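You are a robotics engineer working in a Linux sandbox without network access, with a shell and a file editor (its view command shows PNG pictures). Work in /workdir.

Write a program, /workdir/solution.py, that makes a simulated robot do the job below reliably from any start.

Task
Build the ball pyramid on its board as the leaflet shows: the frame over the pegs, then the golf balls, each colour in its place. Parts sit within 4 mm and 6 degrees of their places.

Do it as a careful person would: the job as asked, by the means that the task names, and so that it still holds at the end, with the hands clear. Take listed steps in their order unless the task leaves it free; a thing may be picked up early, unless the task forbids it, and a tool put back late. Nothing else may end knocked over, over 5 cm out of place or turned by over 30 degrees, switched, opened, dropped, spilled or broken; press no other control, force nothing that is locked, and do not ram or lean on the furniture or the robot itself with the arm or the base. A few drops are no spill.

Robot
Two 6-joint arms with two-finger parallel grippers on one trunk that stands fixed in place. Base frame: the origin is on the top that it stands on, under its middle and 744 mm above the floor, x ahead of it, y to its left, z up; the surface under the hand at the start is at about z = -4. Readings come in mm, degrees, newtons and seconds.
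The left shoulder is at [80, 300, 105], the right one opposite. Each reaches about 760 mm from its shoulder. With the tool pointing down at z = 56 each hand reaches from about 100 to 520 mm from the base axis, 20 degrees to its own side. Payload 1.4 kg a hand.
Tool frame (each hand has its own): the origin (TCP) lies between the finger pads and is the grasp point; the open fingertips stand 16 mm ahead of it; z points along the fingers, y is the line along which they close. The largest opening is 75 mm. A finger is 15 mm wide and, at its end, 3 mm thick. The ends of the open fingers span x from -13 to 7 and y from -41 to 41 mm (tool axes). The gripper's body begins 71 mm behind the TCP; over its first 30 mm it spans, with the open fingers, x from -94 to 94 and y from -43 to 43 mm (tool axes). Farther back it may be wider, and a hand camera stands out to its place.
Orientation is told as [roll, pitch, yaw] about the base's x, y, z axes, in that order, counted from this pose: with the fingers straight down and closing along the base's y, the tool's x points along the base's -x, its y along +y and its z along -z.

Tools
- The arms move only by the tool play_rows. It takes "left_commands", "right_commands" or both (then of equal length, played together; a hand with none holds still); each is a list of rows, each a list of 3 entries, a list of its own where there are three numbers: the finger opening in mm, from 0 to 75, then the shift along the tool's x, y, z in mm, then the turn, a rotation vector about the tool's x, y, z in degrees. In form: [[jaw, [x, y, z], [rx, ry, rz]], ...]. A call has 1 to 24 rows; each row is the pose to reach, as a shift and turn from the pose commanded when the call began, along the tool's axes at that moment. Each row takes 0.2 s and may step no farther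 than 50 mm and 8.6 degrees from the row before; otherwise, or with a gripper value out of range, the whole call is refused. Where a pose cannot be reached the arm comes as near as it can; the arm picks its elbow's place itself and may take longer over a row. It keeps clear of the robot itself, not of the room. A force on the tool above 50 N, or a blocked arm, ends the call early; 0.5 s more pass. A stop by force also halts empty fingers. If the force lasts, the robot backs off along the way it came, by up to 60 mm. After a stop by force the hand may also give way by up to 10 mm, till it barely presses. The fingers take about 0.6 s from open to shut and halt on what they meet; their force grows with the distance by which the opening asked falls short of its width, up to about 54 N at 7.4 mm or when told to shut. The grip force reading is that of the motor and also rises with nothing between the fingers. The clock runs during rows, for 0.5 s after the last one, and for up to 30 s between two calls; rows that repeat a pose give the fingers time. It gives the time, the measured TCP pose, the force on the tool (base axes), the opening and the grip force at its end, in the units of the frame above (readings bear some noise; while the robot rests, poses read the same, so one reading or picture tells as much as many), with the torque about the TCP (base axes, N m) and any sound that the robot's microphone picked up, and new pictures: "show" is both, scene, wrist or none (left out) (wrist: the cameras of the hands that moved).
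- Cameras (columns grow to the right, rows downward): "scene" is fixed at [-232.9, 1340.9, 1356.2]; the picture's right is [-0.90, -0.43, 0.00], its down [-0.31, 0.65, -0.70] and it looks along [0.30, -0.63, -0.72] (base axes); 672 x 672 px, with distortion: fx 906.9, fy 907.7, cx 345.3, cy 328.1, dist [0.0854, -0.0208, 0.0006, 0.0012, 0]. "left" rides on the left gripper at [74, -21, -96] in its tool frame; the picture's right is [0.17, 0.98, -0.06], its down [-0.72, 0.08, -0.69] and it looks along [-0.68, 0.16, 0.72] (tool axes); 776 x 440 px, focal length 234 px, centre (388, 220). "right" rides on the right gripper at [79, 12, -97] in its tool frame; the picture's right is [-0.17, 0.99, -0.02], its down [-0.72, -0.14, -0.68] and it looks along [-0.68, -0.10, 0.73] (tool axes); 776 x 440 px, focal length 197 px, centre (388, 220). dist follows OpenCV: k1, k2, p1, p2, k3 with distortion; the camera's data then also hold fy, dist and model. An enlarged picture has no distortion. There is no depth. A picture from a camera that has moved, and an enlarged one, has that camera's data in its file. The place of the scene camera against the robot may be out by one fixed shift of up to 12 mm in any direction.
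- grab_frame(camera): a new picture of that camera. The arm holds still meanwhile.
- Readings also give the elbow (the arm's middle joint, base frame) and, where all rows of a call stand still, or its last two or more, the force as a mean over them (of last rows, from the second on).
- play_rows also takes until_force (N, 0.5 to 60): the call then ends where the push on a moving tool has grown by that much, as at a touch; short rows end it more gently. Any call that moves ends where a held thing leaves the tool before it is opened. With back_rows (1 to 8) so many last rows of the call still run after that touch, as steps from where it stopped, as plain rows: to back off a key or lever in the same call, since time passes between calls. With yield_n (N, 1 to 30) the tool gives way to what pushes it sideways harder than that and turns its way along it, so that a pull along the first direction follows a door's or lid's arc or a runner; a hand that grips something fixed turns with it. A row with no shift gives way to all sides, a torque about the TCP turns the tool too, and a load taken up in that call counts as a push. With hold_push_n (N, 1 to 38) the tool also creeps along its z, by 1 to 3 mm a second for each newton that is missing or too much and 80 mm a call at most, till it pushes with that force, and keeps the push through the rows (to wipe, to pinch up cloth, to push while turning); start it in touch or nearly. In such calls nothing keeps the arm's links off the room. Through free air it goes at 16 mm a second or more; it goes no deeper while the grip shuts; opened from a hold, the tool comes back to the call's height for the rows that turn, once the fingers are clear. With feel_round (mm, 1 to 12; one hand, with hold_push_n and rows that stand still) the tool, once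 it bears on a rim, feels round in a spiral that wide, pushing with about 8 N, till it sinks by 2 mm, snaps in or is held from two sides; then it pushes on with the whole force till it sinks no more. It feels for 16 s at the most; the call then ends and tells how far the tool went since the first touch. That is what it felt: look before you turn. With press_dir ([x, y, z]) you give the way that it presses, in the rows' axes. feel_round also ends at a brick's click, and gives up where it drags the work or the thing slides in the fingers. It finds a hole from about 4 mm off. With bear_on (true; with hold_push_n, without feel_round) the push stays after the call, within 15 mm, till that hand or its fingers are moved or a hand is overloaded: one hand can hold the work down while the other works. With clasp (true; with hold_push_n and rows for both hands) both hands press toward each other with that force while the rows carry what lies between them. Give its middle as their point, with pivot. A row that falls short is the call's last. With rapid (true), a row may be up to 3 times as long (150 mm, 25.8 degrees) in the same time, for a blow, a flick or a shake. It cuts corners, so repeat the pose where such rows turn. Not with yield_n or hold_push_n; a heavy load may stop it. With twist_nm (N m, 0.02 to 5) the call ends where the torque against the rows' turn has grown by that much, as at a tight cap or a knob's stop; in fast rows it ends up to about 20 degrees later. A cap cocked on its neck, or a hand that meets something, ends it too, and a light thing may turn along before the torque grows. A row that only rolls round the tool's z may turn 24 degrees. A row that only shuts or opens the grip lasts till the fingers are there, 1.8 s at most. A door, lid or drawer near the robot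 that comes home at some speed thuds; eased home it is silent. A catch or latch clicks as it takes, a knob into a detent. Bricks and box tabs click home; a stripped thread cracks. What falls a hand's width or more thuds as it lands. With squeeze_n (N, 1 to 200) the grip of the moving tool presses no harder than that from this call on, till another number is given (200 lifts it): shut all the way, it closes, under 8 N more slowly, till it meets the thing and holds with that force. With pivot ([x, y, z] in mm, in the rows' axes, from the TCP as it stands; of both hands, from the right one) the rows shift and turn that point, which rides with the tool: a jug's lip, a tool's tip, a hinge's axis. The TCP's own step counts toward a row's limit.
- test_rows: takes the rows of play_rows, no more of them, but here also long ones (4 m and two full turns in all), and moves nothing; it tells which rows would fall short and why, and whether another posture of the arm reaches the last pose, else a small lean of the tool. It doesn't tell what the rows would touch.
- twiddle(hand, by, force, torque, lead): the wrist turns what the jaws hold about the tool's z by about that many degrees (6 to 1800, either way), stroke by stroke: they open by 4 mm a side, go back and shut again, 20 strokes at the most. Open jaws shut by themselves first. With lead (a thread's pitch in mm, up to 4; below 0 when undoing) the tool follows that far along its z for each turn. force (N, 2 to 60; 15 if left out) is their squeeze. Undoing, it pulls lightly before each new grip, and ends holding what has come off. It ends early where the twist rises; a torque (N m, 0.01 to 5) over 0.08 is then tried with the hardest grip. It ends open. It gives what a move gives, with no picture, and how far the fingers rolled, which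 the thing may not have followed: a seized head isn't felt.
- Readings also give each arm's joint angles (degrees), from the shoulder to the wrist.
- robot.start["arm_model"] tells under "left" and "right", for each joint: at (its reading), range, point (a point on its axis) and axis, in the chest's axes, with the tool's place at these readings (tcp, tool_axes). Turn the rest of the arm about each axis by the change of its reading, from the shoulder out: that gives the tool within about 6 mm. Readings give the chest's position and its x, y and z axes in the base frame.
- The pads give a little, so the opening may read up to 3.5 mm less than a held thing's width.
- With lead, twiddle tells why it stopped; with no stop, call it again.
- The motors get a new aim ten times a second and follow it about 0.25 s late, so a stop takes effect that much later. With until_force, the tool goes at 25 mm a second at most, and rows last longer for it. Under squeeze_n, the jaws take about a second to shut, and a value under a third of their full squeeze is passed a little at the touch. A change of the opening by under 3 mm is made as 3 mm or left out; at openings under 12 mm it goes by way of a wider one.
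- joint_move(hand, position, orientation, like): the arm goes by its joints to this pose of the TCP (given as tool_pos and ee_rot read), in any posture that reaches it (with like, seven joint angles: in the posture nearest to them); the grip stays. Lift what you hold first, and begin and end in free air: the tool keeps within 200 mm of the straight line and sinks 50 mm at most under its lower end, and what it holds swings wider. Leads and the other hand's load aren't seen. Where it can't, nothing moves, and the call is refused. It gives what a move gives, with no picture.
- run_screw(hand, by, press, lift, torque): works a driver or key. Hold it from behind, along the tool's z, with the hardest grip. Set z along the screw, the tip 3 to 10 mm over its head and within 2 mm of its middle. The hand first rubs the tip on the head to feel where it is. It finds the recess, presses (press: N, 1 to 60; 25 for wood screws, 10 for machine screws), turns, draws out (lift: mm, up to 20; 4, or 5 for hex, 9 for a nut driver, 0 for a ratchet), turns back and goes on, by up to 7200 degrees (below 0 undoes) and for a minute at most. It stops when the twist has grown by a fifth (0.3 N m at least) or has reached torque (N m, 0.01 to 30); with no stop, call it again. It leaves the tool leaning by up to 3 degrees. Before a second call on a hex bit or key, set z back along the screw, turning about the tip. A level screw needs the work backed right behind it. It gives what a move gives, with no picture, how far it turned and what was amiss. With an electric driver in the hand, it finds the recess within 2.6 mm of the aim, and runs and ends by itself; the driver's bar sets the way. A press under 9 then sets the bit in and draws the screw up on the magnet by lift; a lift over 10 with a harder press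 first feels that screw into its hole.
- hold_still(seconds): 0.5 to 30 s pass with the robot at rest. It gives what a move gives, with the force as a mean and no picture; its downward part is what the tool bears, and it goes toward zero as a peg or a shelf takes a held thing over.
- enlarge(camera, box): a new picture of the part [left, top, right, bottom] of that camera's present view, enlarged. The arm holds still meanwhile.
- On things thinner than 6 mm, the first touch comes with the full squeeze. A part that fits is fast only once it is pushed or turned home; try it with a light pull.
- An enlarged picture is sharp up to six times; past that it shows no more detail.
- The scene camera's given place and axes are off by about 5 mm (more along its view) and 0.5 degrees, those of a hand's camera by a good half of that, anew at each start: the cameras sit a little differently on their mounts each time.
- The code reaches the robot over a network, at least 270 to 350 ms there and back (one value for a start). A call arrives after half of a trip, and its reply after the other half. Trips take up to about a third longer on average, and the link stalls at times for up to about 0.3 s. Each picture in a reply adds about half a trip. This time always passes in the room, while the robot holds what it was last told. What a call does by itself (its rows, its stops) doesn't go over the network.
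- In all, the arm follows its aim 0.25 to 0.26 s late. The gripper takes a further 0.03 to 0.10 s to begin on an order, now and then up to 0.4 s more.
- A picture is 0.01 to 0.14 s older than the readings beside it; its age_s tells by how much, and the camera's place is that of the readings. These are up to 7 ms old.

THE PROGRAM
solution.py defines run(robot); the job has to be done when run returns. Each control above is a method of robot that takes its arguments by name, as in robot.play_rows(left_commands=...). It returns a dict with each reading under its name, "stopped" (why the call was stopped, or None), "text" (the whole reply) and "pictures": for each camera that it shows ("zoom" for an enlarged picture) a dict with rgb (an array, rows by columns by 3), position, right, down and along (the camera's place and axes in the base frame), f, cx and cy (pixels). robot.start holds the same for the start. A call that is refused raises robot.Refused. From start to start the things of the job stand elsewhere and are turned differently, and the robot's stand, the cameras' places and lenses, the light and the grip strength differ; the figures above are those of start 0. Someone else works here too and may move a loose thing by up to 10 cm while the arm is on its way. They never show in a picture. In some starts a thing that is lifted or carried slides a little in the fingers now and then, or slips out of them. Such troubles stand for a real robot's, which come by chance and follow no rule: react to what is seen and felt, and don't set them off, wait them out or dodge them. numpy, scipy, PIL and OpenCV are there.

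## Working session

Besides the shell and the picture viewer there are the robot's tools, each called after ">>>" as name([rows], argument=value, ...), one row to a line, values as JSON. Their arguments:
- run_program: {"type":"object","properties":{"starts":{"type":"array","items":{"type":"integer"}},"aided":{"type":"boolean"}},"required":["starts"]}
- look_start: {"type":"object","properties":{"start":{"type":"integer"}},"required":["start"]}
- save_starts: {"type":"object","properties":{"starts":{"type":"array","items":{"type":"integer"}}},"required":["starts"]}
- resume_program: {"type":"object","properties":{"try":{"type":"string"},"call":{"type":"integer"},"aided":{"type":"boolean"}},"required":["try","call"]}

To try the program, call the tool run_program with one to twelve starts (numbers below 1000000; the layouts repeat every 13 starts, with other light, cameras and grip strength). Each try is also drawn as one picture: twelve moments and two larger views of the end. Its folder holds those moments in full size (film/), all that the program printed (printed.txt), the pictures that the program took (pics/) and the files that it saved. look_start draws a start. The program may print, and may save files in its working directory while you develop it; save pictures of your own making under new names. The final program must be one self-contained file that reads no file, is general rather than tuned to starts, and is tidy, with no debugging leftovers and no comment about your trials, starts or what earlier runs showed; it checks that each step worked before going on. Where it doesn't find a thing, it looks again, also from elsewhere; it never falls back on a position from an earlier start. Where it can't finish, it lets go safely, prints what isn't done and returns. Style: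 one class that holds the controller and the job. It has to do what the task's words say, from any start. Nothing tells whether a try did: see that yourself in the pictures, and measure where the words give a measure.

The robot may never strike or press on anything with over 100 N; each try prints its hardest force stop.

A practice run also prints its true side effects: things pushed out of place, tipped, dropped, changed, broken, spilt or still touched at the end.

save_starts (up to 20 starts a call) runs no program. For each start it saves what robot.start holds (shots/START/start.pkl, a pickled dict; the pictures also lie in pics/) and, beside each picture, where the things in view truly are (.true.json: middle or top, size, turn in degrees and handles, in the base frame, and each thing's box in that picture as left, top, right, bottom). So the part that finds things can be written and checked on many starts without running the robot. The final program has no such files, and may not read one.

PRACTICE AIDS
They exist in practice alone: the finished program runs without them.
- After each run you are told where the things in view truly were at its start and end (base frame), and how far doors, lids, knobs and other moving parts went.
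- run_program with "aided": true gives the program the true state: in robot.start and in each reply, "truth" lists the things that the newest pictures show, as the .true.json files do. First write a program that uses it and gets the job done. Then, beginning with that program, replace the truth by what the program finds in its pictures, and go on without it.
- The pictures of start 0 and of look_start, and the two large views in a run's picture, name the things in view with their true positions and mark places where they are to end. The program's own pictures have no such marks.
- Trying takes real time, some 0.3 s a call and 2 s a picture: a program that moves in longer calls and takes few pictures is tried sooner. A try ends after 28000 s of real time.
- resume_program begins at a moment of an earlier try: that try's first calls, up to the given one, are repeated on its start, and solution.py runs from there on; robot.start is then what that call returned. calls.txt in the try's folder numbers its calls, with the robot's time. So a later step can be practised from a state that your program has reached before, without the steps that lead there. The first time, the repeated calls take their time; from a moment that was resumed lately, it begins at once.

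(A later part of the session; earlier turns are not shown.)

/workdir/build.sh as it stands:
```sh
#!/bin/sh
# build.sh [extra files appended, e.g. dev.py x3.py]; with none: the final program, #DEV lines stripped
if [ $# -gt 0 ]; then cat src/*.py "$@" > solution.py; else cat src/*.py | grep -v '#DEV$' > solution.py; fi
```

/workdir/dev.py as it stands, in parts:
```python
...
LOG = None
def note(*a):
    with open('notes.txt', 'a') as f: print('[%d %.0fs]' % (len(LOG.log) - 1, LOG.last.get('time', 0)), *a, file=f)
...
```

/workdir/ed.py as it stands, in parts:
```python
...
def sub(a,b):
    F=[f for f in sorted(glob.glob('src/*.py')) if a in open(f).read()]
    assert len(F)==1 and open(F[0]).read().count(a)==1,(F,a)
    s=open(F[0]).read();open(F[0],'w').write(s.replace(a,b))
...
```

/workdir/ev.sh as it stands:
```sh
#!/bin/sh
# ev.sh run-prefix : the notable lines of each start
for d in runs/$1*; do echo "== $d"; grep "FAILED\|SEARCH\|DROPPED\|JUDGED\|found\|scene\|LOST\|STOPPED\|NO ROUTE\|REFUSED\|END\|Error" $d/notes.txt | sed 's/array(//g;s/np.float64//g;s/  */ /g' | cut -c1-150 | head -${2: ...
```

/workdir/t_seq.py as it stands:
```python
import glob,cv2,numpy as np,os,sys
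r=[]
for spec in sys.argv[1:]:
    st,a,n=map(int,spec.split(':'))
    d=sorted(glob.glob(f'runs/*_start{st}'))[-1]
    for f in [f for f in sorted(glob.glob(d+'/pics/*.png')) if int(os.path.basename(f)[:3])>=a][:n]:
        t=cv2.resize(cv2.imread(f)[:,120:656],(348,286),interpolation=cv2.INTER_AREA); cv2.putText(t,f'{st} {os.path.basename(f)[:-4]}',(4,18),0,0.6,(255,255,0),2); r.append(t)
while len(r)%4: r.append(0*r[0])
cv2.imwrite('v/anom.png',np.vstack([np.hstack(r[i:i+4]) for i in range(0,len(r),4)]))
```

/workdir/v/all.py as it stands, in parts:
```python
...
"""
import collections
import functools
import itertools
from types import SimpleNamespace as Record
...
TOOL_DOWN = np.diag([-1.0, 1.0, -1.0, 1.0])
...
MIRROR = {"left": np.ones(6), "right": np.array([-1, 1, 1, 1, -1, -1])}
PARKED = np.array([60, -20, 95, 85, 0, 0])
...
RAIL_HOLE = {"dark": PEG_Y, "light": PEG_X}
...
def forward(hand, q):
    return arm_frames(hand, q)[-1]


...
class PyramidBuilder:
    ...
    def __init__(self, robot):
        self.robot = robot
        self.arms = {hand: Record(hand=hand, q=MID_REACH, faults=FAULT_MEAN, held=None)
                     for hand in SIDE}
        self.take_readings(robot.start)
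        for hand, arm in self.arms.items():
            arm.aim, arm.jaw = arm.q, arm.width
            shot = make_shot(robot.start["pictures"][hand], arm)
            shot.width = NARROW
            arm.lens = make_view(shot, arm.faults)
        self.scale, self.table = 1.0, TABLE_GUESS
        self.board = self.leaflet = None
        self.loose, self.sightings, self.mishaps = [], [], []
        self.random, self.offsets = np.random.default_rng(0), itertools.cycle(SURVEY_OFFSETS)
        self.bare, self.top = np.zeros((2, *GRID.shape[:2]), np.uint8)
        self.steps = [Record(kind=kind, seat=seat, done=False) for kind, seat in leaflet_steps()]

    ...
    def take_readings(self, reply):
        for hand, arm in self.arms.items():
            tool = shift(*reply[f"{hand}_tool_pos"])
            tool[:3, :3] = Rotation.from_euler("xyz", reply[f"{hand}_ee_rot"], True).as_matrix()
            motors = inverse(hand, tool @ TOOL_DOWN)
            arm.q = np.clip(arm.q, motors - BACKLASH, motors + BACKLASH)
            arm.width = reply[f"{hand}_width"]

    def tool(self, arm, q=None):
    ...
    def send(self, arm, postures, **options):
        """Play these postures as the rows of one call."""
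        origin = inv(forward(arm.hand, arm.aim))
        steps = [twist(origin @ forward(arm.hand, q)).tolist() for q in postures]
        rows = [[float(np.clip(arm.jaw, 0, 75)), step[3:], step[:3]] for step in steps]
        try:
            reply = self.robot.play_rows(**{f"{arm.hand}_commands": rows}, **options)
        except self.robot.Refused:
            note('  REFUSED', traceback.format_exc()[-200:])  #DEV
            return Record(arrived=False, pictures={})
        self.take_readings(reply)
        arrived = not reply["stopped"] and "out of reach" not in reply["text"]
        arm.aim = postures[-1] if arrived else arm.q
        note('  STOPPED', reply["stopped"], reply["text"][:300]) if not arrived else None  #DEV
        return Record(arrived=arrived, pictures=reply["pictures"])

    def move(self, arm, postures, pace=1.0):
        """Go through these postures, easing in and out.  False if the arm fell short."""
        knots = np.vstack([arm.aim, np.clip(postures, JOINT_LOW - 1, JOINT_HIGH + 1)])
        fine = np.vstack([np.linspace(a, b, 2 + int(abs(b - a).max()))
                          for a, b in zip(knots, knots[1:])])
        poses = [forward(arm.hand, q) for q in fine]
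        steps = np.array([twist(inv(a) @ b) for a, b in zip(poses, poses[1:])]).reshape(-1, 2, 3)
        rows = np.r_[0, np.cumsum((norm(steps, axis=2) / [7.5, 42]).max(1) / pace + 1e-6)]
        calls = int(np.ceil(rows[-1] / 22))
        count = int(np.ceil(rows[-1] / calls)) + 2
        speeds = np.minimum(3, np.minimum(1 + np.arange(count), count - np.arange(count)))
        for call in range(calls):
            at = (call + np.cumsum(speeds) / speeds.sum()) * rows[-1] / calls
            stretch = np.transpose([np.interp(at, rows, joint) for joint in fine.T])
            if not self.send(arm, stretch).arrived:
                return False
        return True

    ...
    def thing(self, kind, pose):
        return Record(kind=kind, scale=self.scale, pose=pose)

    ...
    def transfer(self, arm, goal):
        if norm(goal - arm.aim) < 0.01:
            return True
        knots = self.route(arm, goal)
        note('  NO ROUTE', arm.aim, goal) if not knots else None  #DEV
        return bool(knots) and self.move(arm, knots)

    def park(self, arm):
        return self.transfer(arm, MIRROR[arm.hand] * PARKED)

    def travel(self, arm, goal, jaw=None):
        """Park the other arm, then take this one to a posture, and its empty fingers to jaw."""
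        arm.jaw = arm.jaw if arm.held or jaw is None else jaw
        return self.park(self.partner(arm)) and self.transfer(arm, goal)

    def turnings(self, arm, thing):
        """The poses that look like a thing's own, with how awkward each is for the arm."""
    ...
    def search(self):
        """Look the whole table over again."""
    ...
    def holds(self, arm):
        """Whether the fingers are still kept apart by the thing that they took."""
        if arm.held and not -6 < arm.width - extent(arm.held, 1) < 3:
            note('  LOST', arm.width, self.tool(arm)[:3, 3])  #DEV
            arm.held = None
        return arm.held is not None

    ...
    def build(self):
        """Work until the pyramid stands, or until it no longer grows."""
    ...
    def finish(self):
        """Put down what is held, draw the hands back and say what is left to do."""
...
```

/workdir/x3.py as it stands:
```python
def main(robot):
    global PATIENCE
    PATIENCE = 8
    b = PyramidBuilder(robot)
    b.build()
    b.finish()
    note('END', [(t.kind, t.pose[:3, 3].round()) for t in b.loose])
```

```bash
cd /workdir && cat ed.py && cat > e14.py <<'EOF'
from ed import *
sub('''import collections
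''','''import collections
import contextlib
''')
sub('''            arm.aim, arm.jaw = arm.q, arm.width
''','''            arm.aim, arm.jaw, arm.adrift = arm.q, arm.width, True
''')
sub('''            arm.width = reply[f"{hand}_width"]
''','''            arm.width, arm.angles = reply[f"{hand}_width"], reply[f"{hand}_joint angles"]
''')
sub('''        arm.aim = postures[-1] if arrived else arm.q
''','''        arm.aim = postures[-1] if arrived else arm.q
        arm.adrift = arm.adrift or not arrived
''')
sub('''    def move(self, arm, postures, pace=1.0):
''','''    def anchor(self, arm):
        """Command an arm's aim outright.

        Rows count from the commanded pose, which is known only roughly at first and after a stop.
        """
        tool = forward(arm.hand, arm.aim) @ TOOL_DOWN
        orientation = Rotation.from_matrix(tool[:3, :3]).as_euler("xyz", True)
        with contextlib.suppress(self.robot.Refused):
            reply = self.robot.joint_move(hand=arm.hand, position=tool[:3, 3].tolist(),
                                          orientation=orientation.tolist(), like=arm.angles)
            self.take_readings(reply)
            arm.adrift = bool(reply["stopped"])
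            arm.aim = arm.q if arm.adrift else arm.aim
        note('  ANCHOR', arm.hand, arm.adrift, arm.q - arm.aim, arm.width, arm.held and arm.held.kind, LOG.last[arm.hand + '_finger_force'])  #DEV

    def move(self, arm, postures, pace=1.0):
''')
sub('''    def park(self, arm):
        return self.transfer(arm, MIRROR[arm.hand] * PARKED)
''','''    def park(self, arm):
        parked = self.transfer(arm, MIRROR[arm.hand] * PARKED)
        if parked and arm.adrift:
            self.anchor(arm)
        return parked
''')
sub('''        arm.jaw = arm.jaw if arm.held or jaw is None else jaw
''','''        arm.jaw = arm.jaw if arm.held or jaw is None else jaw
        if arm.adrift:
            self.park(arm)
''')
EOF
./py e14.py && diff -r v/src_031 src; cat > x10.py <<'EOF'
class Drifter(PyramidBuilder):
    """Goes by the parked posture with every third part that it holds."""
    count = 0
    def pick(self, arm, thing, grip):
        ok = super().pick(arm, thing, grip)
        self.count += 1
        if self.count % 3 == 1 or thing.kind in RAIL_HOLE: arm.adrift = True
        return ok
def main(robot):
    b = Drifter(robot)
    b.steps = b.steps[:9]
    b.build()
    b.finish()
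    note('END')
EOF
./build.sh dev.py x10.py
```

```text
import re,glob
def sub(a,b):
    F=[f for f in sorted(glob.glob('src/*.py')) if a in open(f).read()]
    assert len(F)==1 and open(F[0]).read().count(a)==1,(F,a)
    s=open(F[0]).read();open(F[0],'w').write(s.replace(a,b))
def redef(name,text):
    """Replace a function or method by name."""
    for f in sorted(glob.glob('src/*.py')):
        s=open(f).read();m=re.search(r'^( *)def %s\(.*\n(?:\n*\1 .*\n)*'%name,s,re.M)
        if m: open(f,'w').write(s[:m.start()]+text+s[m.end()+(0 if text else 1):]);return
    assert 0,name
diff -r v/src_031/10_head.py src/10_head.py
10a11
> import contextlib
diff -r v/src_031/30_moving.py src/30_moving.py
10c10
<             arm.aim, arm.jaw = arm.q, arm.width
---
>             arm.aim, arm.jaw, arm.adrift = arm.q, arm.width, True
29c29
<             arm.width = reply[f"{hand}_width"]
---
>             arm.width, arm.angles = reply[f"{hand}_width"], reply[f"{hand}_joint angles"]
52a53
>         arm.adrift = arm.adrift or not arrived
54a56,70
> 
>     def anchor(self, arm):
>         """Command an arm's aim outright.
> 
>         Rows count from the commanded pose, which is known only roughly at first and after a stop.
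>         """
>         tool = forward(arm.hand, arm.aim) @ TOOL_DOWN
>         orientation = Rotation.from_matrix(tool[:3, :3]).as_euler("xyz", True)
>         with contextlib.suppress(self.robot.Refused):
>             reply = self.robot.joint_move(hand=arm.hand, position=tool[:3, 3].tolist(),
>                                           orientation=orientation.tolist(), like=arm.angles)
>             self.take_readings(reply)
>             arm.adrift = bool(reply["stopped"])
>             arm.aim = arm.q if arm.adrift else arm.aim
>         note('  ANCHOR', arm.hand, arm.adrift, arm.q - arm.aim, arm.width, arm.held and arm.held.kind, LOG.last[arm.hand + '_finger_force'])  #DEV
diff -r v/src_031/50_planning.py src/50_planning.py
74c74,77
<         return self.transfer(arm, MIRROR[arm.hand] * PARKED)
---
>         parked = self.transfer(arm, MIRROR[arm.hand] * PARKED)
>         if parked and arm.adrift:
>             self.anchor(arm)
>         return parked
78a82,83
>         if arm.adrift:
>             self.park(arm)
```

>>> run_program(starts=[333333,57,555557,999983,13009], aided=true)

```text
start 333333: the program ran to its end; ended at 636 s after 252 calls; force stops 0; side effects: none; picture: runs/035_start333333/film.png
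truly, at the start (base frame, mm): pyramid board middle [297.0, 189.0, 16.0], turned 169.0 degrees; dark rail middle [469.0, 142.0, 4.0], turned -84.0 degrees; light rail middle [345.0, 0.0, 4.0], turned 1.0 degrees; dark rail middle [311.0, -52.0, 4.0], turned 170.0 degrees; light rail middle [292.0, 371.0, 4.0], turned 160.0 degrees; orange golf ball middle [566.0, 547.0, 17.0], turned -34.0 degrees; white golf ball middle [179.0, -296.0, 17.0], turned -164.0 degrees; orange golf ball middle [494.0, 323.0, 17.0], turned 51.0 degrees; white golf ball middle [250.0, -288.0, 17.0], turned -90.0 degrees; white golf ball middle [368.0, 518.0, 22.0], turned 167.0 degrees; white golf ball middle [260.0, -199.0, 22.0], turned -177.0 degrees; orange golf ball middle [227.0, 660.0, 17.0], turned 69.0 degrees; white golf ball middle [268.0, -124.0, 22.0], turned -33.0 degrees; orange golf ball middle [520.0, -112.0, 17.0], turned 112.0 degrees; yellow golf ball middle [500.0, 639.0, 17.0], turned -20.0 degrees; yellow golf ball middle [133.0, -62.0, 17.0], turned 30.0 degrees
truly, at the end (base frame, mm): pyramid board middle [297.0, 189.0, 16.0], turned 169.0 degrees; light rail middle [311.0, 260.0, 26.0], turned -11.0 degrees; dark rail middle [384.0, 162.0, 25.0], turned 79.0 degrees; light rail middle [279.0, 96.0, 26.0], turned 169.0 degrees; orange golf ball middle [566.0, 547.0, 17.0], turned -34.0 degrees; white golf ball middle [295.0, 178.0, 33.0], turned -66.0 degrees; orange golf ball middle [494.0, 323.0, 17.0], turned 51.0 degrees; white golf ball middle [286.0, 133.0, 33.0], turned -8.0 degrees; white golf ball middle [340.0, 169.0, 33.0], turned 123.0 degrees; white golf ball middle [250.0, 187.0, 33.0], turned -128.0 degrees; orange golf ball middle [227.0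, 660.0, 17.0], turned 69.0 degrees; white golf ball middle [303.0, 223.0, 33.0], turned -12.0 degrees; orange golf ball middle [520.0, -112.0, 17.0], turned 112.0 degrees; yellow golf ball middle [500.0, 639.0, 17.0], turned -20.0 degrees; yellow golf ball middle [318.0, 662.0, 17.0], turned 162.0 degrees; yellow golf ball middle [516.0, -203.0, 17.0], turned -10.0 degrees
The pyramid is built.

start 57: the program ran to its end; ended at 644 s after 252 calls; force stops 0; side effects: none; picture: runs/035_start57/film.png
truly, at the start (base frame, mm): pyramid board middle [257.0, 302.0, 17.0], turned -101.0 degrees; dark rail middle [306.0, 450.0, 4.0], turned -14.0 degrees; light rail middle [300.0, 106.0, 4.0], turned -25.0 degrees; dark rail middle [330.0, 495.0, 4.0], turned -11.0 degrees; light rail middle [253.0, 47.0, 4.0], turned -5.0 degrees; orange golf ball middle [453.0, 712.0, 18.0], turned -127.0 degrees; white golf ball middle [508.0, -65.0, 18.0], turned 8.0 degrees; orange golf ball middle [322.0, 735.0, 18.0], turned 9.0 degrees; white golf ball middle [395.0, -173.0, 18.0], turned 6.0 degrees; white golf ball middle [90.0, 499.0, 18.0], turned 51.0 degrees; white golf ball middle [245.0, -177.0, 18.0], turned -177.0 degrees; orange golf ball middle [529.0, 517.0, 18.0], turned 104.0 degrees; white golf ball middle [95.0, 16.0, 18.0], turned -169.0 degrees; orange golf ball middle [454.0, 283.0, 18.0], turned -34.0 degrees; yellow golf ball middle [242.0, 587.0, 23.0], turned -133.0 degrees; yellow golf ball middle [50.0, -95.0, 18.0], turned 41.0 degrees
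truly, at the end (base frame, mm): pyramid board middle [259.0, 303.0, 17.0], turned -101.0 degrees; dark rail middle [287.0, 392.0, 27.0], turned -11.0 degrees; light rail middle [185.0, 316.0, 27.0], turned 79.0 degrees; dark rail middle [251.0, 209.0, 27.0], turned -11.0 degrees; light rail middle [354.0, 284.0, 27.0], turned -101.0 degrees; orange golf ball middle [453.0, 712.0, 18.0], turned -127.0 degrees; white golf ball middle [261.0, 254.0, 34.0], turned 88.0 degrees; orange golf ball middle [322.0, 735.0, 18.0], turned 9.0 degrees; white golf ball middle [270.0, 300.0, 34.0], turned 66.0 degrees; white golf ball middle [223.0, 309.0, 34.0], turned -83.0 degrees; white golf ball middle [316.0, 291.0, 34.0], turned -110.0 degrees; orange golf ball middle [529.0, 517.0, 18.0], turned 104.0 degrees; white golf ball middle [279.0, 347.0, 34.0], turned -76.0 degrees; orange golf ball middle [454.0, 283.0, 18.0], turned -34.0 degrees; yellow golf ball middle [242.0, 587.0, 23.0], turned -133.0 degrees; yellow golf ball middle [50.0, -95.0, 18.0], turned 41.0 degrees
The pyramid is built.

start 555557: the program ran to its end; ended at 657 s after 253 calls; force stops 0; side effects: none; picture: runs/035_start555557/film.png
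truly, at the start (base frame, mm): pyramid board middle [298.0, 186.0, 12.0], turned -94.0 degrees; dark rail middle [348.0, 336.0, 0.0], turned -9.0 degrees; light rail middle [192.0, 49.0, 0.0], turned -3.0 degrees; dark rail middle [284.0, 441.0, 0.0], turned -4.0 degrees; light rail middle [301.0, -13.0, 0.0], turned -4.0 degrees; orange golf ball middle [473.0, 338.0, 13.0], turned 32.0 degrees; white golf ball middle [134.0, -38.0, 13.0], turned -19.0 degrees; orange golf ball middle [179.0, 376.0, 13.0], turned 8.0 degrees; white golf ball middle [26.0, 153.0, 13.0], turned -29.0 degrees; white golf ball middle [555.0, 582.0, 13.0], turned -3.0 degrees; white golf ball middle [246.0, -262.0, 13.0], turned 145.0 degrees; orange golf ball middle [332.0, 696.0, 13.0], turned 152.0 degrees; white golf ball middle [325.0, -143.0, 18.0], turned -80.0 degrees; orange golf ball middle [420.0, -265.0, 13.0], turned 3.0 degrees; yellow golf ball middle [151.0, 491.0, 13.0], turned 139.0 degrees; yellow golf ball middle [518.0, -105.0, 13.0], turned 57.0 degrees
truly, at the end (base frame, mm): pyramid board middle [297.0, 187.0, 12.0], turned -94.0 degrees; dark rail middle [302.0, 100.0, 21.0], turned -4.0 degrees; light rail middle [387.0, 180.0, 21.0], turned 86.0 degrees; dark rail middle [313.0, 272.0, 21.0], turned -4.0 degrees; light rail middle [228.0, 191.0, 21.0], turned 86.0 degrees; orange golf ball middle [473.0, 338.0, 13.0], turned 32.0 degrees; orange golf ball middle [179.0, 376.0, 13.0], turned 8.0 degrees; white golf ball middle [352.0, 183.0, 28.0], turned 93.0 degrees; white golf ball middle [308.0, 186.0, 28.0], turned -72.0 degrees; white golf ball middle [305.0, 142.0, 28.0], turned -135.0 degrees; orange golf ball middle [332.0, 696.0, 13.0],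 turned 152.0 degrees; white golf ball middle [264.0, 189.0, 28.0], turned -49.0 degrees; orange golf ball middle [420.0, -265.0, 13.0], turned 3.0 degrees; yellow golf ball middle [151.0, 491.0, 13.0], turned 139.0 degrees; yellow golf ball middle [518.0, -105.0, 13.0], turned 57.0 degrees; yellow golf ball middle [510.0, 432.0, 13.0], turned -83.0 degrees
The pyramid is built.

start 999983: the program ran to its end; ended at 631 s after 248 calls; force stops 0; side effects: none; picture: runs/035_start999983/film.png
truly, at the start (base frame, mm): pyramid board middle [275.0, 206.0, 17.0], turned -83.0 degrees; dark rail middle [326.0, 44.0, 5.0], turned -23.0 degrees; light rail middle [273.0, 357.0, 5.0], turned -8.0 degrees; dark rail middle [281.0, 402.0, 5.0], turned -10.0 degrees; light rail middle [313.0, -35.0, 5.0], turned -11.0 degrees; orange golf ball middle [330.0, 653.0, 18.0], turned 153.0 degrees; white golf ball middle [92.0, -11.0, 18.0], turned -139.0 degrees; orange golf ball middle [470.0, 384.0, 18.0], turned 156.0 degrees; white golf ball middle [494.0, -263.0, 18.0], turned 97.0 degrees; white golf ball middle [485.0, 265.0, 18.0], turned -157.0 degrees; white golf ball middle [527.0, -68.0, 18.0], turned -9.0 degrees; orange golf ball middle [511.0, 655.0, 18.0], turned 149.0 degrees; white golf ball middle [543.0, -133.0, 18.0], turned -76.0 degrees; orange golf ball middle [296.0, -246.0, 18.0], turned -161.0 degrees; yellow golf ball middle [165.0, 451.0, 18.0], turned 123.0 degrees; yellow golf ball middle [39.0, -126.0, 18.0], turned 15.0 degrees
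truly, at the end (base frame, mm): pyramid board middle [275.0, 207.0, 17.0], turned -83.0 degrees; dark rail middle [295.0, 124.0, 26.0], turned 7.0 degrees; light rail middle [363.0, 217.0, 26.0], turned 97.0 degrees; dark rail middle [275.0, 293.0, 26.0], turned 7.0 degrees; light rail middle [207.0, 200.0, 26.0], turned -83.0 degrees; orange golf ball middle [330.0, 653.0, 18.0], turned 153.0 degrees; white golf ball middle [328.0, 213.0, 33.0], turned -24.0 degrees; orange golf ball middle [470.0, 384.0, 18.0], turned 156.0 degrees; white golf ball middle [285.0, 208.0, 33.0], turned 157.0 degrees; white golf ball middle [242.0, 203.0, 33.0], turned -143.0 degrees; white golf ball middle [280.0, 251.0, 33.0], turned 117.0 degrees; orange golf ball middle [511.0, 655.0, 18.0], turned 149.0 degrees; white golf ball middle [290.0, 166.0, 33.0], turned 20.0 degrees; orange golf ball middle [296.0, -246.0, 18.0], turned -161.0 degrees; yellow golf ball middle [165.0, 451.0, 18.0], turned 123.0 degrees; yellow golf ball middle [39.0, -126.0, 18.0], turned 15.0 degrees
The pyramid is built.

start 13009: the program ran to its end; ended at 618 s after 237 calls; force stops 0; side effects: none; picture: runs/035_start13009/film.png
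truly, at the start (base frame, mm): pyramid board middle [236.0, -200.0, 17.0], turned -88.0 degrees; dark rail middle [233.0, -56.0, 4.0], turned -6.0 degrees; light rail middle [248.0, -373.0, 4.0], turned 4.0 degrees; dark rail middle [227.0, -2.0, 4.0], turned -9.0 degrees; light rail middle [290.0, -417.0, 4.0], turned 2.0 degrees; orange golf ball middle [68.0, 138.0, 17.0], turned 50.0 degrees; white golf ball middle [425.0, -266.0, 17.0], turned 153.0 degrees; orange golf ball middle [241.0, 298.0, 17.0], turned -104.0 degrees; white golf ball middle [549.0, -447.0, 17.0], turned -1.0 degrees; white golf ball middle [-1.0, -185.0, 17.0], turned 55.0 degrees; white golf ball middle [100.0, -533.0, 17.0], turned -91.0 degrees; orange golf ball middle [528.0, 142.0, 17.0], turned -125.0 degrees; white golf ball middle [431.0, -399.0, 17.0], turned -80.0 degrees; orange golf ball middle [339.0, -649.0, 17.0], turned -62.0 degrees; yellow golf ball middle [391.0, -4.0, 17.0], turned -51.0 degrees; yellow golf ball middle [209.0, -669.0, 17.0], turned 20.0 degrees
truly, at the end (base frame, mm): pyramid board middle [236.0, -199.0, 17.0], turned -89.0 degrees; dark rail middle [249.0, -288.0, 26.0], turned -179.0 degrees; light rail middle [164.0, -201.0, 26.0], turned 91.0 degrees; dark rail middle [245.0, -109.0, 26.0], turned -179.0 degrees; light rail middle [329.0, -197.0, 26.0], turned 91.0 degrees; orange golf ball middle [68.0, 138.0, 17.0], turned 50.0 degrees; white golf ball middle [248.0, -244.0, 33.0], turned -124.0 degrees; orange golf ball middle [241.0, 298.0, 17.0], turned -104.0 degrees; white golf ball middle [247.0, -199.0, 33.0], turned 106.0 degrees; white golf ball middle [246.0, -153.0, 33.0], turned -55.0 degrees; white golf ball middle [292.0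, -198.0, 33.0], turned 0.0 degrees; orange golf ball middle [528.0, 142.0, 17.0], turned -125.0 degrees; white golf ball middle [201.0, -200.0, 33.0], turned -55.0 degrees; orange golf ball middle [339.0, -649.0, 17.0], turned -62.0 degrees; yellow golf ball middle [391.0, -4.0, 17.0], turned -51.0 degrees; yellow golf ball middle [209.0, -669.0, 17.0], turned 20.0 degrees
The pyramid is built.
```

```bash
cd /workdir; ./ev.sh 035 8; grep -h ANCHOR runs/035*/notes.txt | wc -l;  grep -h "ANCHOR.* True" runs/035*/notes.txt; grep -h ANCHOR runs/035_start333333/notes.txt runs/035_start13009/notes.txt | sed 's/  */ /g'; python3 - <<'EOF'
import re,glob,numpy as np
for d in sorted(glob.glob('runs/035*')):
    G=[[float(x) for x in re.search(r'glide \[(.*?)\]',l)[1].split()] for l in open(d+'/notes.txt') if ' glide ' in l and int(l[1:].split()[0])>165]
    n=np.linalg.norm(G,axis=1)
    print(d,len(n),np.percentile(n,[50,90,100]).round(1))
EOF
```

```text
== runs/035_start13009
[54 170s] scene ddlloooopwwwwwyyyy [0, 0, 0, 0] scale 0.994 table -3.6 1.2
[237 618s] END
== runs/035_start333333
[55 170s] scene ddlloooopwwwwwyyyy [0, 0, 0, 0] scale 1.003 table -4.0 2.1
[163 433s] STOPPED None time: 432.7
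[164 435s] PICK FAILED
[252 636s] END
== runs/035_start555557
[56 175s] scene ddlloooopwwwwwyyyy [0, 0, 0, 0] scale 0.955 table -7.5 1.3
[211 545s] STOPPED None time: 544.7
[211 545s] PICK FAILED
[253 657s] END
== runs/035_start57
[57 177s] scene ddlloooopwwwwwyyyy [0, 0, 0, 0] scale 1.030 table -4.3 3.1
[252 644s] END
== runs/035_start999983
[56 174s] scene ddlloooopwwwwwyyyy [0, 0, 0, 0] scale 0.939 table -2.9 2.2
[213 555s] PICK FAILED
[248 631s] END
40
[2 4s] ANCHOR left False [-0.35 0.19 -0.22 0.03 0.28 0. ] 13.6 None 0.0
[4 8s] ANCHOR right False [ 0.18 0.16 0.26 -0.12 -0.06 -0.12] 74.9 None 0.1
[64 221s] ANCHOR left False [-0.24 0.27 -0.12 0.05 0.21 0.15] 18.9 dark 53.9
[86 266s] ANCHOR left False [-0.23 0.26 -0.25 0.09 -0.14 -0.16] 18.9 dark 54.0
[115 334s] ANCHOR left False [-0.05 0.22 0.41 -0.03 0.18 -0.56] 18.9 light 54.1
[137 376s] ANCHOR left False [-0.17 0.23 -0.37 0.54 0.18 0.2 ] 18.9 light 53.5
[168 446s] ANCHOR left False [-0.46 -0.27 0.32 -0.25 0.49 0.29] 58.4 None 0.1
[192 498s] ANCHOR right False [ 0.14 -0.06 0.56 -0.31 0.2 0.05] 41.3 white 54.0
[243 613s] ANCHOR right False [ 0.24 0.1 0.59 -0.29 0.02 0.01] 40.9 white 53.8
[2 4s] ANCHOR left False [-0.26 0.08 0.38 -0.26 0.25 0.2 ] 14.5 None 0.0
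[4 8s] ANCHOR right False [ 0.44 -0.03 -0.26 0.09 0.02 0.1 ] 75.0 None 0.0
[66 235s] ANCHOR right False [0.37 0.07 0.12 0. 0.02 0.26] 18.7 dark 55.9
[90 288s] ANCHOR right False [ 0.04 0.12 0.41 -0.02 -0.08 0.08] 18.7 dark 56.6
[117 346s] ANCHOR right False [ 0.36 0.4 0.15 0.15 -0.11 -0.11] 18.9 light 55.8
[139 396s] ANCHOR right False [ 0.54 0.3 0.39 -0.08 -0.38 -0.02] 18.9 light 55.6
[196 520s] ANCHOR right False [ 0.23 0.17 -0.01 -0.26 0.09 0.16] 41.1 white 56.3
runs/035_start13009 19 [1.1 1.5 2. ]
runs/035_start333333 22 [1.3 2.1 3.1]
runs/035_start555557 21 [1.  1.9 2.4]
runs/035_start57 26 [1.3 2.5 3.4]
runs/035_start999983 22 [1.2 2.  2.8]
```

```bash
cd /workdir && ./build.sh && python3 lint.py | grep -v "self$"; grep -n "note(\|LOG\|truth\|#DEV" solution.py; awk 'length>100' solution.py; cp solution.py v/final_036.py; rm -rf v/src_036; cp -r src v/src_036; python3 -c "
print([(s,s%13) for s in [20020,21321,22622,23923,25224,26525,27826,29127,30428,31729,33030,34331,35632]])"
```

```text
UNDEFINED set() 1699 lines
[(20020, 0), (21321, 1), (22622, 2), (23923, 3), (25224, 4), (26525, 5), (27826, 6), (29127, 7), (30428, 8), (31729, 9), (33030, 10), (34331, 11), (35632, 12)]
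```

>>> run_program(starts=[20020,21321,22622,23923,25224,26525,27826])

```text
start 20020: the program ran to its end; ended at 1099 s after 401 calls; force stops 0; side effects: none; picture: runs/036_start20020/film.png
truly, at the start (base frame, mm): pyramid board middle [297.0, 189.0, 16.0], turned 169.0 degrees; dark rail middle [469.0, 142.0, 4.0], turned -84.0 degrees; light rail middle [345.0, 0.0, 4.0], turned 1.0 degrees; dark rail middle [311.0, -52.0, 4.0], turned 170.0 degrees; light rail middle [292.0, 371.0, 4.0], turned 160.0 degrees; orange golf ball middle [566.0, 547.0, 17.0], turned -34.0 degrees; white golf ball middle [179.0, -296.0, 17.0], turned -164.0 degrees; orange golf ball middle [494.0, 323.0, 17.0], turned 51.0 degrees; white golf ball middle [250.0, -288.0, 17.0], turned -90.0 degrees; white golf ball middle [368.0, 518.0, 22.0], turned 167.0 degrees; orange golf ball middle [227.0, 660.0, 17.0], turned 69.0 degrees; white golf ball middle [268.0, -124.0, 22.0], turned -33.0 degrees; orange golf ball middle [520.0, -112.0, 17.0], turned 112.0 degrees; yellow golf ball middle [500.0, 639.0, 17.0], turned -20.0 degrees; yellow golf ball middle [133.0, -62.0, 17.0], turned 30.0 degrees; yellow golf ball middle [318.0, 662.0, 17.0], turned 162.0 degrees
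truly, at the end (base frame, mm): pyramid board middle [297.0, 189.0, 16.0], turned 169.0 degrees; dark rail middle [206.0, 196.0, 25.0], turned -101.0 degrees; light rail middle [310.0, 260.0, 26.0], turned -11.0 degrees; dark rail middle [384.0, 162.0, 25.0], turned 79.0 degrees; light rail middle [279.0, 97.0, 26.0], turned 169.0 degrees; orange golf ball middle [331.0, 125.0, 33.0], turned -122.0 degrees; white golf ball middle [295.0, 178.0, 33.0], turned -70.0 degrees; orange golf ball middle [258.0, 232.0, 33.0], turned 86.0 degrees; white golf ball middle [286.0, 133.0, 33.0], turned -10.0 degrees; white golf ball middle [250.0, 187.0, 33.0], turned 152.0 degrees; white golf ball middle [340.0, 170.0, 33.0], turned -130.0 degrees; orange golf ball middle [349.0, 215.0, 33.0], turned 53.0 degrees; white golf ball middle [303.0, 223.0, 33.0], turned -9.0 degrees; orange golf ball middle [241.0, 142.0, 33.0], turned -143.0 degrees; yellow golf ball middle [322.0, 197.0, 60.0], turned -24.0 degrees; yellow golf ball middle [313.0, 152.0, 60.0], turned 52.0 degrees
The pyramid is built.

start 21321: the program ran to its end; ended at 1114 s after 399 calls; force stops 0; side effects: none; picture: runs/036_start21321/film.png
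truly, at the start (base frame, mm): pyramid board middle [345.0, -126.0, 16.0], turned -85.0 degrees; dark rail middle [109.0, -126.0, 4.0], turned -88.0 degrees; light rail middle [452.0, -319.0, 4.0], turned 173.0 degrees; dark rail middle [286.0, 88.0, 4.0], turned 6.0 degrees; light rail middle [285.0, 37.0, 4.0], turned 179.0 degrees; orange golf ball middle [264.0, 328.0, 17.0], turned -173.0 degrees; white golf ball middle [113.0, -443.0, 17.0], turned -76.0 degrees; orange golf ball middle [378.0, 178.0, 22.0], turned -173.0 degrees; white golf ball middle [103.0, 15.0, 17.0], turned -145.0 degrees; white golf ball middle [633.0, -381.0, 17.0], turned -92.0 degrees; orange golf ball middle [398.0, 390.0, 17.0], turned -25.0 degrees; white golf ball middle [487.0, -559.0, 17.0], turned 0.0 degrees; orange golf ball middle [514.0, -232.0, 17.0], turned 90.0 degrees; yellow golf ball middle [71.0, 161.0, 17.0], turned 84.0 degrees; yellow golf ball middle [322.0, -280.0, 17.0], turned -84.0 degrees; yellow golf ball middle [477.0, 104.0, 17.0], turned 28.0 degrees
truly, at the end (base frame, mm): pyramid board middle [344.0, -125.0, 16.0], turned -85.0 degrees; dark rail middle [347.0, -36.0, 25.0], turned 5.0 degrees; light rail middle [273.0, -132.0, 26.0], turned -85.0 degrees; dark rail middle [362.0, -213.0, 25.0], turned 5.0 degrees; light rail middle [436.0, -117.0, 26.0], turned 95.0 degrees; orange golf ball middle [306.0, -83.0, 33.0], turned 169.0 degrees; white golf ball middle [310.0, -128.0, 33.0], turned 45.0 degrees; orange golf ball middle [314.0, -173.0, 33.0], turned 81.0 degrees; white golf ball middle [355.0, -124.0, 33.0], turned -90.0 degrees; white golf ball middle [359.0, -169.0, 33.0], turned -153.0 degrees; white golf ball middle [351.0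, -80.0, 33.0], turned -14.0 degrees; orange golf ball middle [396.0, -76.0, 33.0], turned 3.0 degrees; white golf ball middle [400.0, -121.0, 33.0], turned 97.0 degrees; orange golf ball middle [403.0, -166.0, 33.0], turned 44.0 degrees; yellow golf ball middle [331.0, -104.0, 60.0], turned 74.0 degrees; yellow golf ball middle [376.0, -100.0, 60.0], turned -46.0 degrees
The pyramid is built.

start 22622: the program ran to its end; ended at 1053 s after 389 calls; force stops 0; side effects: none; picture: runs/036_start22622/film.png
truly, at the start (base frame, mm): pyramid board middle [298.0, 186.0, 12.0], turned -94.0 degrees; dark rail middle [348.0, 336.0, 0.0], turned -9.0 degrees; light rail middle [192.0, 49.0, 0.0], turned -3.0 degrees; dark rail middle [284.0, 441.0, 0.0], turned -4.0 degrees; light rail middle [301.0, -13.0, 0.0], turned -4.0 degrees; orange golf ball middle [473.0, 338.0, 13.0], turned 32.0 degrees; white golf ball middle [134.0, -38.0, 13.0], turned -19.0 degrees; orange golf ball middle [179.0, 376.0, 13.0], turned 8.0 degrees; white golf ball middle [26.0, 153.0, 13.0], turned -29.0 degrees; white golf ball middle [555.0, 582.0, 13.0], turned -3.0 degrees; white golf ball middle [246.0, -262.0, 13.0], turned 145.0 degrees; orange golf ball middle [332.0, 696.0, 13.0], turned 152.0 degrees; white golf ball middle [325.0, -143.0, 18.0], turned -80.0 degrees; orange golf ball middle [420.0, -265.0, 13.0], turned 3.0 degrees; yellow golf ball middle [151.0, 491.0, 13.0], turned 139.0 degrees; yellow golf ball middle [518.0, -105.0, 13.0], turned 57.0 degrees
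truly, at the end (base frame, mm): pyramid board middle [299.0, 186.0, 12.0], turned -94.0 degrees; dark rail middle [303.0, 99.0, 21.0], turned -4.0 degrees; light rail middle [388.0, 180.0, 21.0], turned 86.0 degrees; dark rail middle [315.0, 271.0, 21.0], turned -4.0 degrees; light rail middle [230.0, 190.0, 21.0], turned 86.0 degrees; orange golf ball middle [269.0, 232.0, 28.0], turned 59.0 degrees; white golf ball middle [354.0, 182.0, 28.0], turned 43.0 degrees; orange golf ball middle [357.0, 226.0, 28.0], turned -31.0 degrees; white golf ball middle [310.0, 185.0, 28.0], turned -62.0 degrees; white golf ball middle [307.0, 142.0, 28.0], turned -137.0 degrees; orange golf ball middle [351.0, 139.0, 28.0], turned 52.0 degrees; white golf ball middle [266.0, 188.0, 28.0], turned -50.0 degrees; orange golf ball middle [263.0, 145.0, 28.0], turned 35.0 degrees; yellow golf ball middle [290.0, 209.0, 54.0], turned 54.0 degrees; yellow golf ball middle [333.0, 206.0, 54.0], turned 102.0 degrees; yellow golf ball middle [287.0, 165.0, 54.0], turned 172.0 degrees
The pyramid is built.

start 23923: the program ran to its end; ended at 1000 s after 379 calls; force stops 0; side effects: none; picture: runs/036_start23923/film.png
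truly, at the start (base frame, mm): pyramid board middle [280.0, 253.0, 13.0], turned -97.0 degrees; dark rail middle [342.0, 13.0, 1.0], turned -19.0 degrees; light rail middle [232.0, 106.0, 1.0], turned -9.0 degrees; dark rail middle [426.0, 447.0, 1.0], turned -12.0 degrees; light rail middle [390.0, 398.0, 1.0], turned -23.0 degrees; orange golf ball middle [276.0, 726.0, 14.0], turned -1.0 degrees; white golf ball middle [519.0, -100.0, 14.0], turned 137.0 degrees; orange golf ball middle [355.0, 695.0, 14.0], turned -81.0 degrees; white golf ball middle [367.0, -254.0, 14.0], turned 127.0 degrees; white golf ball middle [653.0, 490.0, 14.0], turned -67.0 degrees; white golf ball middle [433.0, 147.0, 14.0], turned 5.0 degrees; orange golf ball middle [555.0, 651.0, 14.0], turned 0.0 degrees; white golf ball middle [465.0, 46.0, 14.0], turned 3.0 degrees; orange golf ball middle [60.0, 79.0, 14.0], turned -107.0 degrees; yellow golf ball middle [520.0, 376.0, 14.0], turned 153.0 degrees; yellow golf ball middle [283.0, -269.0, 14.0], turned 16.0 degrees
truly, at the end (base frame, mm): pyramid board middle [279.0, 252.0, 13.0], turned -97.0 degrees; dark rail middle [299.0, 337.0, 22.0], turned -7.0 degrees; light rail middle [210.0, 260.0, 22.0], turned -97.0 degrees; dark rail middle [279.0, 164.0, 22.0], turned -7.0 degrees; light rail middle [369.0, 242.0, 22.0], turned -97.0 degrees; orange golf ball middle [328.0, 202.0, 29.0], turned -114.0 degrees; white golf ball middle [246.0, 256.0, 29.0], turned -176.0 degrees; orange golf ball middle [251.0, 300.0, 29.0], turned -104.0 degrees; white golf ball middle [290.0, 251.0, 29.0], turned 163.0 degrees; white golf ball middle [333.0, 246.0, 29.0], turned -98.0 degrees; white golf ball middle [295.0, 295.0,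 29.0], turned 86.0 degrees; orange golf ball middle [339.0, 290.0, 29.0], turned -6.0 degrees; white golf ball middle [284.0, 207.0, 29.0], turned -41.0 degrees; orange golf ball middle [241.0, 212.0, 29.0], turned -116.0 degrees; yellow golf ball middle [309.0, 226.0, 55.0], turned 87.0 degrees; yellow golf ball middle [314.0, 270.0, 55.0], turned 89.0 degrees
The pyramid is built.

start 25224: the program ran to its end; ended at 1003 s after 386 calls; force stops 0; side effects: none; picture: runs/036_start25224/film.png
truly, at the start (base frame, mm): pyramid board middle [294.0, -269.0, 18.0], turned -90.0 degrees; dark rail middle [300.0, -109.0, 5.0], turned -9.0 degrees; light rail middle [408.0, -55.0, 5.0], turned -174.0 degrees; dark rail middle [337.0, -428.0, 5.0], turned 10.0 degrees; light rail middle [356.0, -498.0, 5.0], turned -6.0 degrees; orange golf ball middle [71.0, -142.0, 19.0], turned -130.0 degrees; white golf ball middle [500.0, -498.0, 19.0], turned 127.0 degrees; orange golf ball middle [486.0, -153.0, 19.0], turned -110.0 degrees; white golf ball middle [542.0, -684.0, 19.0], turned -79.0 degrees; white golf ball middle [145.0, 104.0, 19.0], turned -41.0 degrees; white golf ball middle [121.0, -632.0, 19.0], turned -72.0 degrees; orange golf ball middle [559.0, 82.0, 19.0], turned 14.0 degrees; white golf ball middle [477.0, -362.0, 19.0], turned 101.0 degrees; orange golf ball middle [600.0, -579.0, 19.0], turned 131.0 degrees; yellow golf ball middle [213.0, 187.0, 19.0], turned 173.0 degrees; yellow golf ball middle [41.0, -573.0, 19.0], turned -6.0 degrees
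truly, at the end (base frame, mm): pyramid board middle [294.0, -269.0, 18.0], turned -90.0 degrees; dark rail middle [306.0, -172.0, 28.0], turned 0.0 degrees; light rail middle [396.0, -269.0, 28.0], turned 90.0 degrees; dark rail middle [305.0, -367.0, 28.0], turned 0.0 degrees; light rail middle [216.0, -268.0, 28.0], turned -90.0 degrees; orange golf ball middle [256.0, -318.0, 36.0], turned 131.0 degrees; white golf ball middle [306.0, -220.0, 36.0], turned -146.0 degrees; orange golf ball middle [256.0, -220.0, 36.0], turned 8.0 degrees; white golf ball middle [306.0, -269.0, 36.0], turned -41.0 degrees; white golf ball middle [256.0, -269.0, 36.0], turned -113.0 degrees; orange golf ball middle [355.0, -319.0, 36.0], turned -66.0 degrees; white golf ball middle [306.0, -319.0, 36.0], turned 45.0 degrees; orange golf ball middle [355.0, -220.0, 36.0], turned 170.0 degrees; yellow golf ball middle [331.0, -245.0, 66.0], turned -113.0 degrees; yellow golf ball middle [281.0, -294.0, 66.0], turned -170.0 degrees; pink golf ball middle [306.0, -269.0, 96.0], turned -37.0 degrees
The pyramid is built.

start 26525: the program ran to its end; ended at 1141 s after 418 calls; force stops 0; side effects: none; picture: runs/036_start26525/film.png
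truly, at the start (base frame, mm): pyramid board middle [257.0, 302.0, 17.0], turned -101.0 degrees; dark rail middle [306.0, 450.0, 4.0], turned -14.0 degrees; light rail middle [300.0, 106.0, 4.0], turned -25.0 degrees; dark rail middle [330.0, 495.0, 4.0], turned -11.0 degrees; light rail middle [253.0, 47.0, 4.0], turned -5.0 degrees; orange golf ball middle [453.0, 712.0, 18.0], turned -127.0 degrees; white golf ball middle [508.0, -65.0, 18.0], turned 8.0 degrees; orange golf ball middle [322.0, 735.0, 18.0], turned 9.0 degrees; white golf ball middle [395.0, -173.0, 18.0], turned 6.0 degrees; white golf ball middle [90.0, 499.0, 18.0], turned 51.0 degrees; white golf ball middle [245.0, -177.0, 18.0], turned -177.0 degrees; orange golf ball middle [529.0, 517.0, 18.0], turned 104.0 degrees; white golf ball middle [95.0, 16.0, 18.0], turned -169.0 degrees; orange golf ball middle [454.0, 283.0, 18.0], turned -34.0 degrees; yellow golf ball middle [242.0, 587.0, 23.0], turned -133.0 degrees; yellow golf ball middle [50.0, -95.0, 18.0], turned 41.0 degrees
truly, at the end (base frame, mm): pyramid board middle [257.0, 302.0, 17.0], turned -101.0 degrees; dark rail middle [286.0, 392.0, 27.0], turned -11.0 degrees; light rail middle [184.0, 317.0, 27.0], turned 79.0 degrees; dark rail middle [249.0, 209.0, 27.0], turned -11.0 degrees; light rail middle [352.0, 284.0, 27.0], turned -101.0 degrees; orange golf ball middle [324.0, 337.0, 34.0], turned -146.0 degrees; white golf ball middle [259.0, 254.0, 34.0], turned 79.0 degrees; orange golf ball middle [305.0, 245.0, 34.0], turned -40.0 degrees; white golf ball middle [268.0, 300.0, 34.0], turned 65.0 degrees; white golf ball middle [222.0, 310.0, 34.0], turned -107.0 degrees; white golf ball middle [314.0, 291.0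, 34.0], turned -109.0 degrees; orange golf ball middle [212.0, 263.0, 34.0], turned 22.0 degrees; white golf ball middle [277.0, 347.0, 34.0], turned -82.0 degrees; orange golf ball middle [231.0, 356.0, 34.0], turned 100.0 degrees; yellow golf ball middle [296.0, 319.0, 63.0], turned -161.0 degrees; yellow golf ball middle [286.0, 272.0, 63.0], turned 148.0 degrees
The pyramid is built.

start 27826: the program ran to its end; ended at 2170 s after 756 calls; force stops 0; side effects: none; picture: runs/036_start27826/film.png
truly, at the start (base frame, mm): pyramid board middle [303.0, -251.0, 13.0], turned -177.0 degrees; dark rail middle [335.0, -116.0, 2.0], turned 3.0 degrees; light rail middle [428.0, -412.0, 2.0], turned 15.0 degrees; dark rail middle [353.0, -26.0, 2.0], turned 7.0 degrees; light rail middle [293.0, -495.0, 2.0], turned 11.0 degrees; orange golf ball middle [109.0, -156.0, 14.0], turned -120.0 degrees; white golf ball middle [347.0, -554.0, 19.0], turned -54.0 degrees; orange golf ball middle [555.0, 123.0, 14.0], turned -13.0 degrees; white golf ball middle [567.0, -627.0, 14.0], turned -38.0 degrees; white golf ball middle [495.0, -187.0, 14.0], turned -157.0 degrees; white golf ball middle [290.0, -568.0, 19.0], turned 49.0 degrees; orange golf ball middle [106.0, 179.0, 14.0], turned 36.0 degrees; white golf ball middle [155.0, -421.0, 14.0], turned -13.0 degrees; orange golf ball middle [529.0, -473.0, 14.0], turned -137.0 degrees; yellow golf ball middle [162.0, -24.0, 14.0], turned 89.0 degrees; yellow golf ball middle [156.0, -698.0, 14.0], turned 64.0 degrees
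truly, at the end (base frame, mm): pyramid board middle [300.0, -249.0, 13.0], turned -177.0 degrees; dark rail middle [216.0, -265.0, 22.0], turned 93.0 degrees; light rail middle [297.0, -182.0, 23.0], turned 3.0 degrees; dark rail middle [386.0, -255.0, 22.0], turned 93.0 degrees; light rail middle [305.0, -339.0, 23.0], turned 3.0 degrees; orange golf ball middle [260.0, -306.0, 29.0], turned 162.0 degrees; white golf ball middle [257.0, -262.0, 29.0], turned 0.0 degrees; orange golf ball middle [255.0, -219.0, 29.0], turned -39.0 degrees; white golf ball middle [301.0, -260.0, 29.0], turned 5.0 degrees; white golf ball middle [303.0, -303.0, 29.0], turned 105.0 degrees; white golf ball middle [344.0, -257.0, 29.0], turned 77.0 degrees; orange golf ball middle [342.0, -213.0, 29.0], turned -170.0 degrees; white golf ball middle [298.0, -216.0, 29.0], turned 56.0 degrees; orange golf ball middle [347.0, -301.0, 29.0], turned -30.0 degrees; yellow golf ball middle [321.0, -237.0, 55.0], turned 67.0 degrees; yellow golf ball middle [278.0, -239.0, 55.0], turned -136.0 degrees
The pyramid is built.
```

```bash
cd /workdir; python3 t_trace.py 'runs/036_*' | cut -c1-1100
```

```text
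20020 P3 P5@100 P3 P3 VV h@178 r@180 h@183 P4 P4 P4 P4 P4 P3 P3 P3 P3 P3 P3 P3 P3 h@428 r@430 V@435 B@438 B@442 VV
21321 P3 P3 V@128 B@132 P3 P5@157 P4 P4 P3 P3 P3 P3 P3 P3 relay@325 P3 P3 P3 P3 P3 P4 V@447
22622 P3 P4 V@127 P3 P3 VV P3 P3 P3 h@236 P3 P4 P3 P3 P4 P4 P3 P3 P3 P3 P3 V@432 h@435
23923 P3 P3 h@126 V@128 P3 P3 V@176 h@179 h@181 h@183 B@189 B@191 B@195 P3 h@214 h@216 B@221 B@223 B@228 P3 P3 P3 P3 P3 h@315 r@317 V@320 P3 h@342 h@344 B@349 B@351 B@355 P3 P3 P3 h@406 r@408 V@413 B@415 B@419 VV
25224 P3 P3 VV P3 h@152 r@154 h@156 P3 V@182 h@184 P3 P3 P3 P3 P3 P3 P4 P3 P3 P3 P3 P3 P3 h@411 r@413 V@419 B@424 VVV@428
26525 VVVVVVVVVVVV@76 B@109 VV h@117 P3 P4 V@166 P3 P3 V@214 h@216 P3 P3 P3 P3 P4 P3 P3 P3 P3 P3 P3 P3 P3 h@445 r@447 V@453 B@456 VVV@460
27826 P3 h@103 r@106 h@110 VVVVVVVVVVV@115 h@145 VVVVVVVVVVVV@147 B@180 VVVVVVVVVV@185 h@209 B@212 VVVVVVVVVV@217 B@241 VVVVVVVVVVV@243 h@271 B@274 VVVVVVVVVV@279 h@302 VVVVVVVVVVV@304 B@332 B@334 VVVVVVVVVV@339 h@363 B@365 VVVVVVVVVV@369 B@392 VVVVVVVVVVV@394 h@423 B@425 VVVVVVVVVVV@429 B@454 VVVVVVVVVV@458 B@481 V@483 P3 V@509 B@511 P3 P5@537 V@570 P3 P3 P3 P3 P3 P4 P4 P3 P3 P3 P3 P3 P3 P3 V@815 h@818
```

```bash
cd /workdir && python3 t_seq.py 27826:103:4 27826:145:1 27826:180:1 27826:209:2 27826:241:1 27826:271:1 27826:302:1 27826:454:1 27826:481:4
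```

```text
(no output)
```

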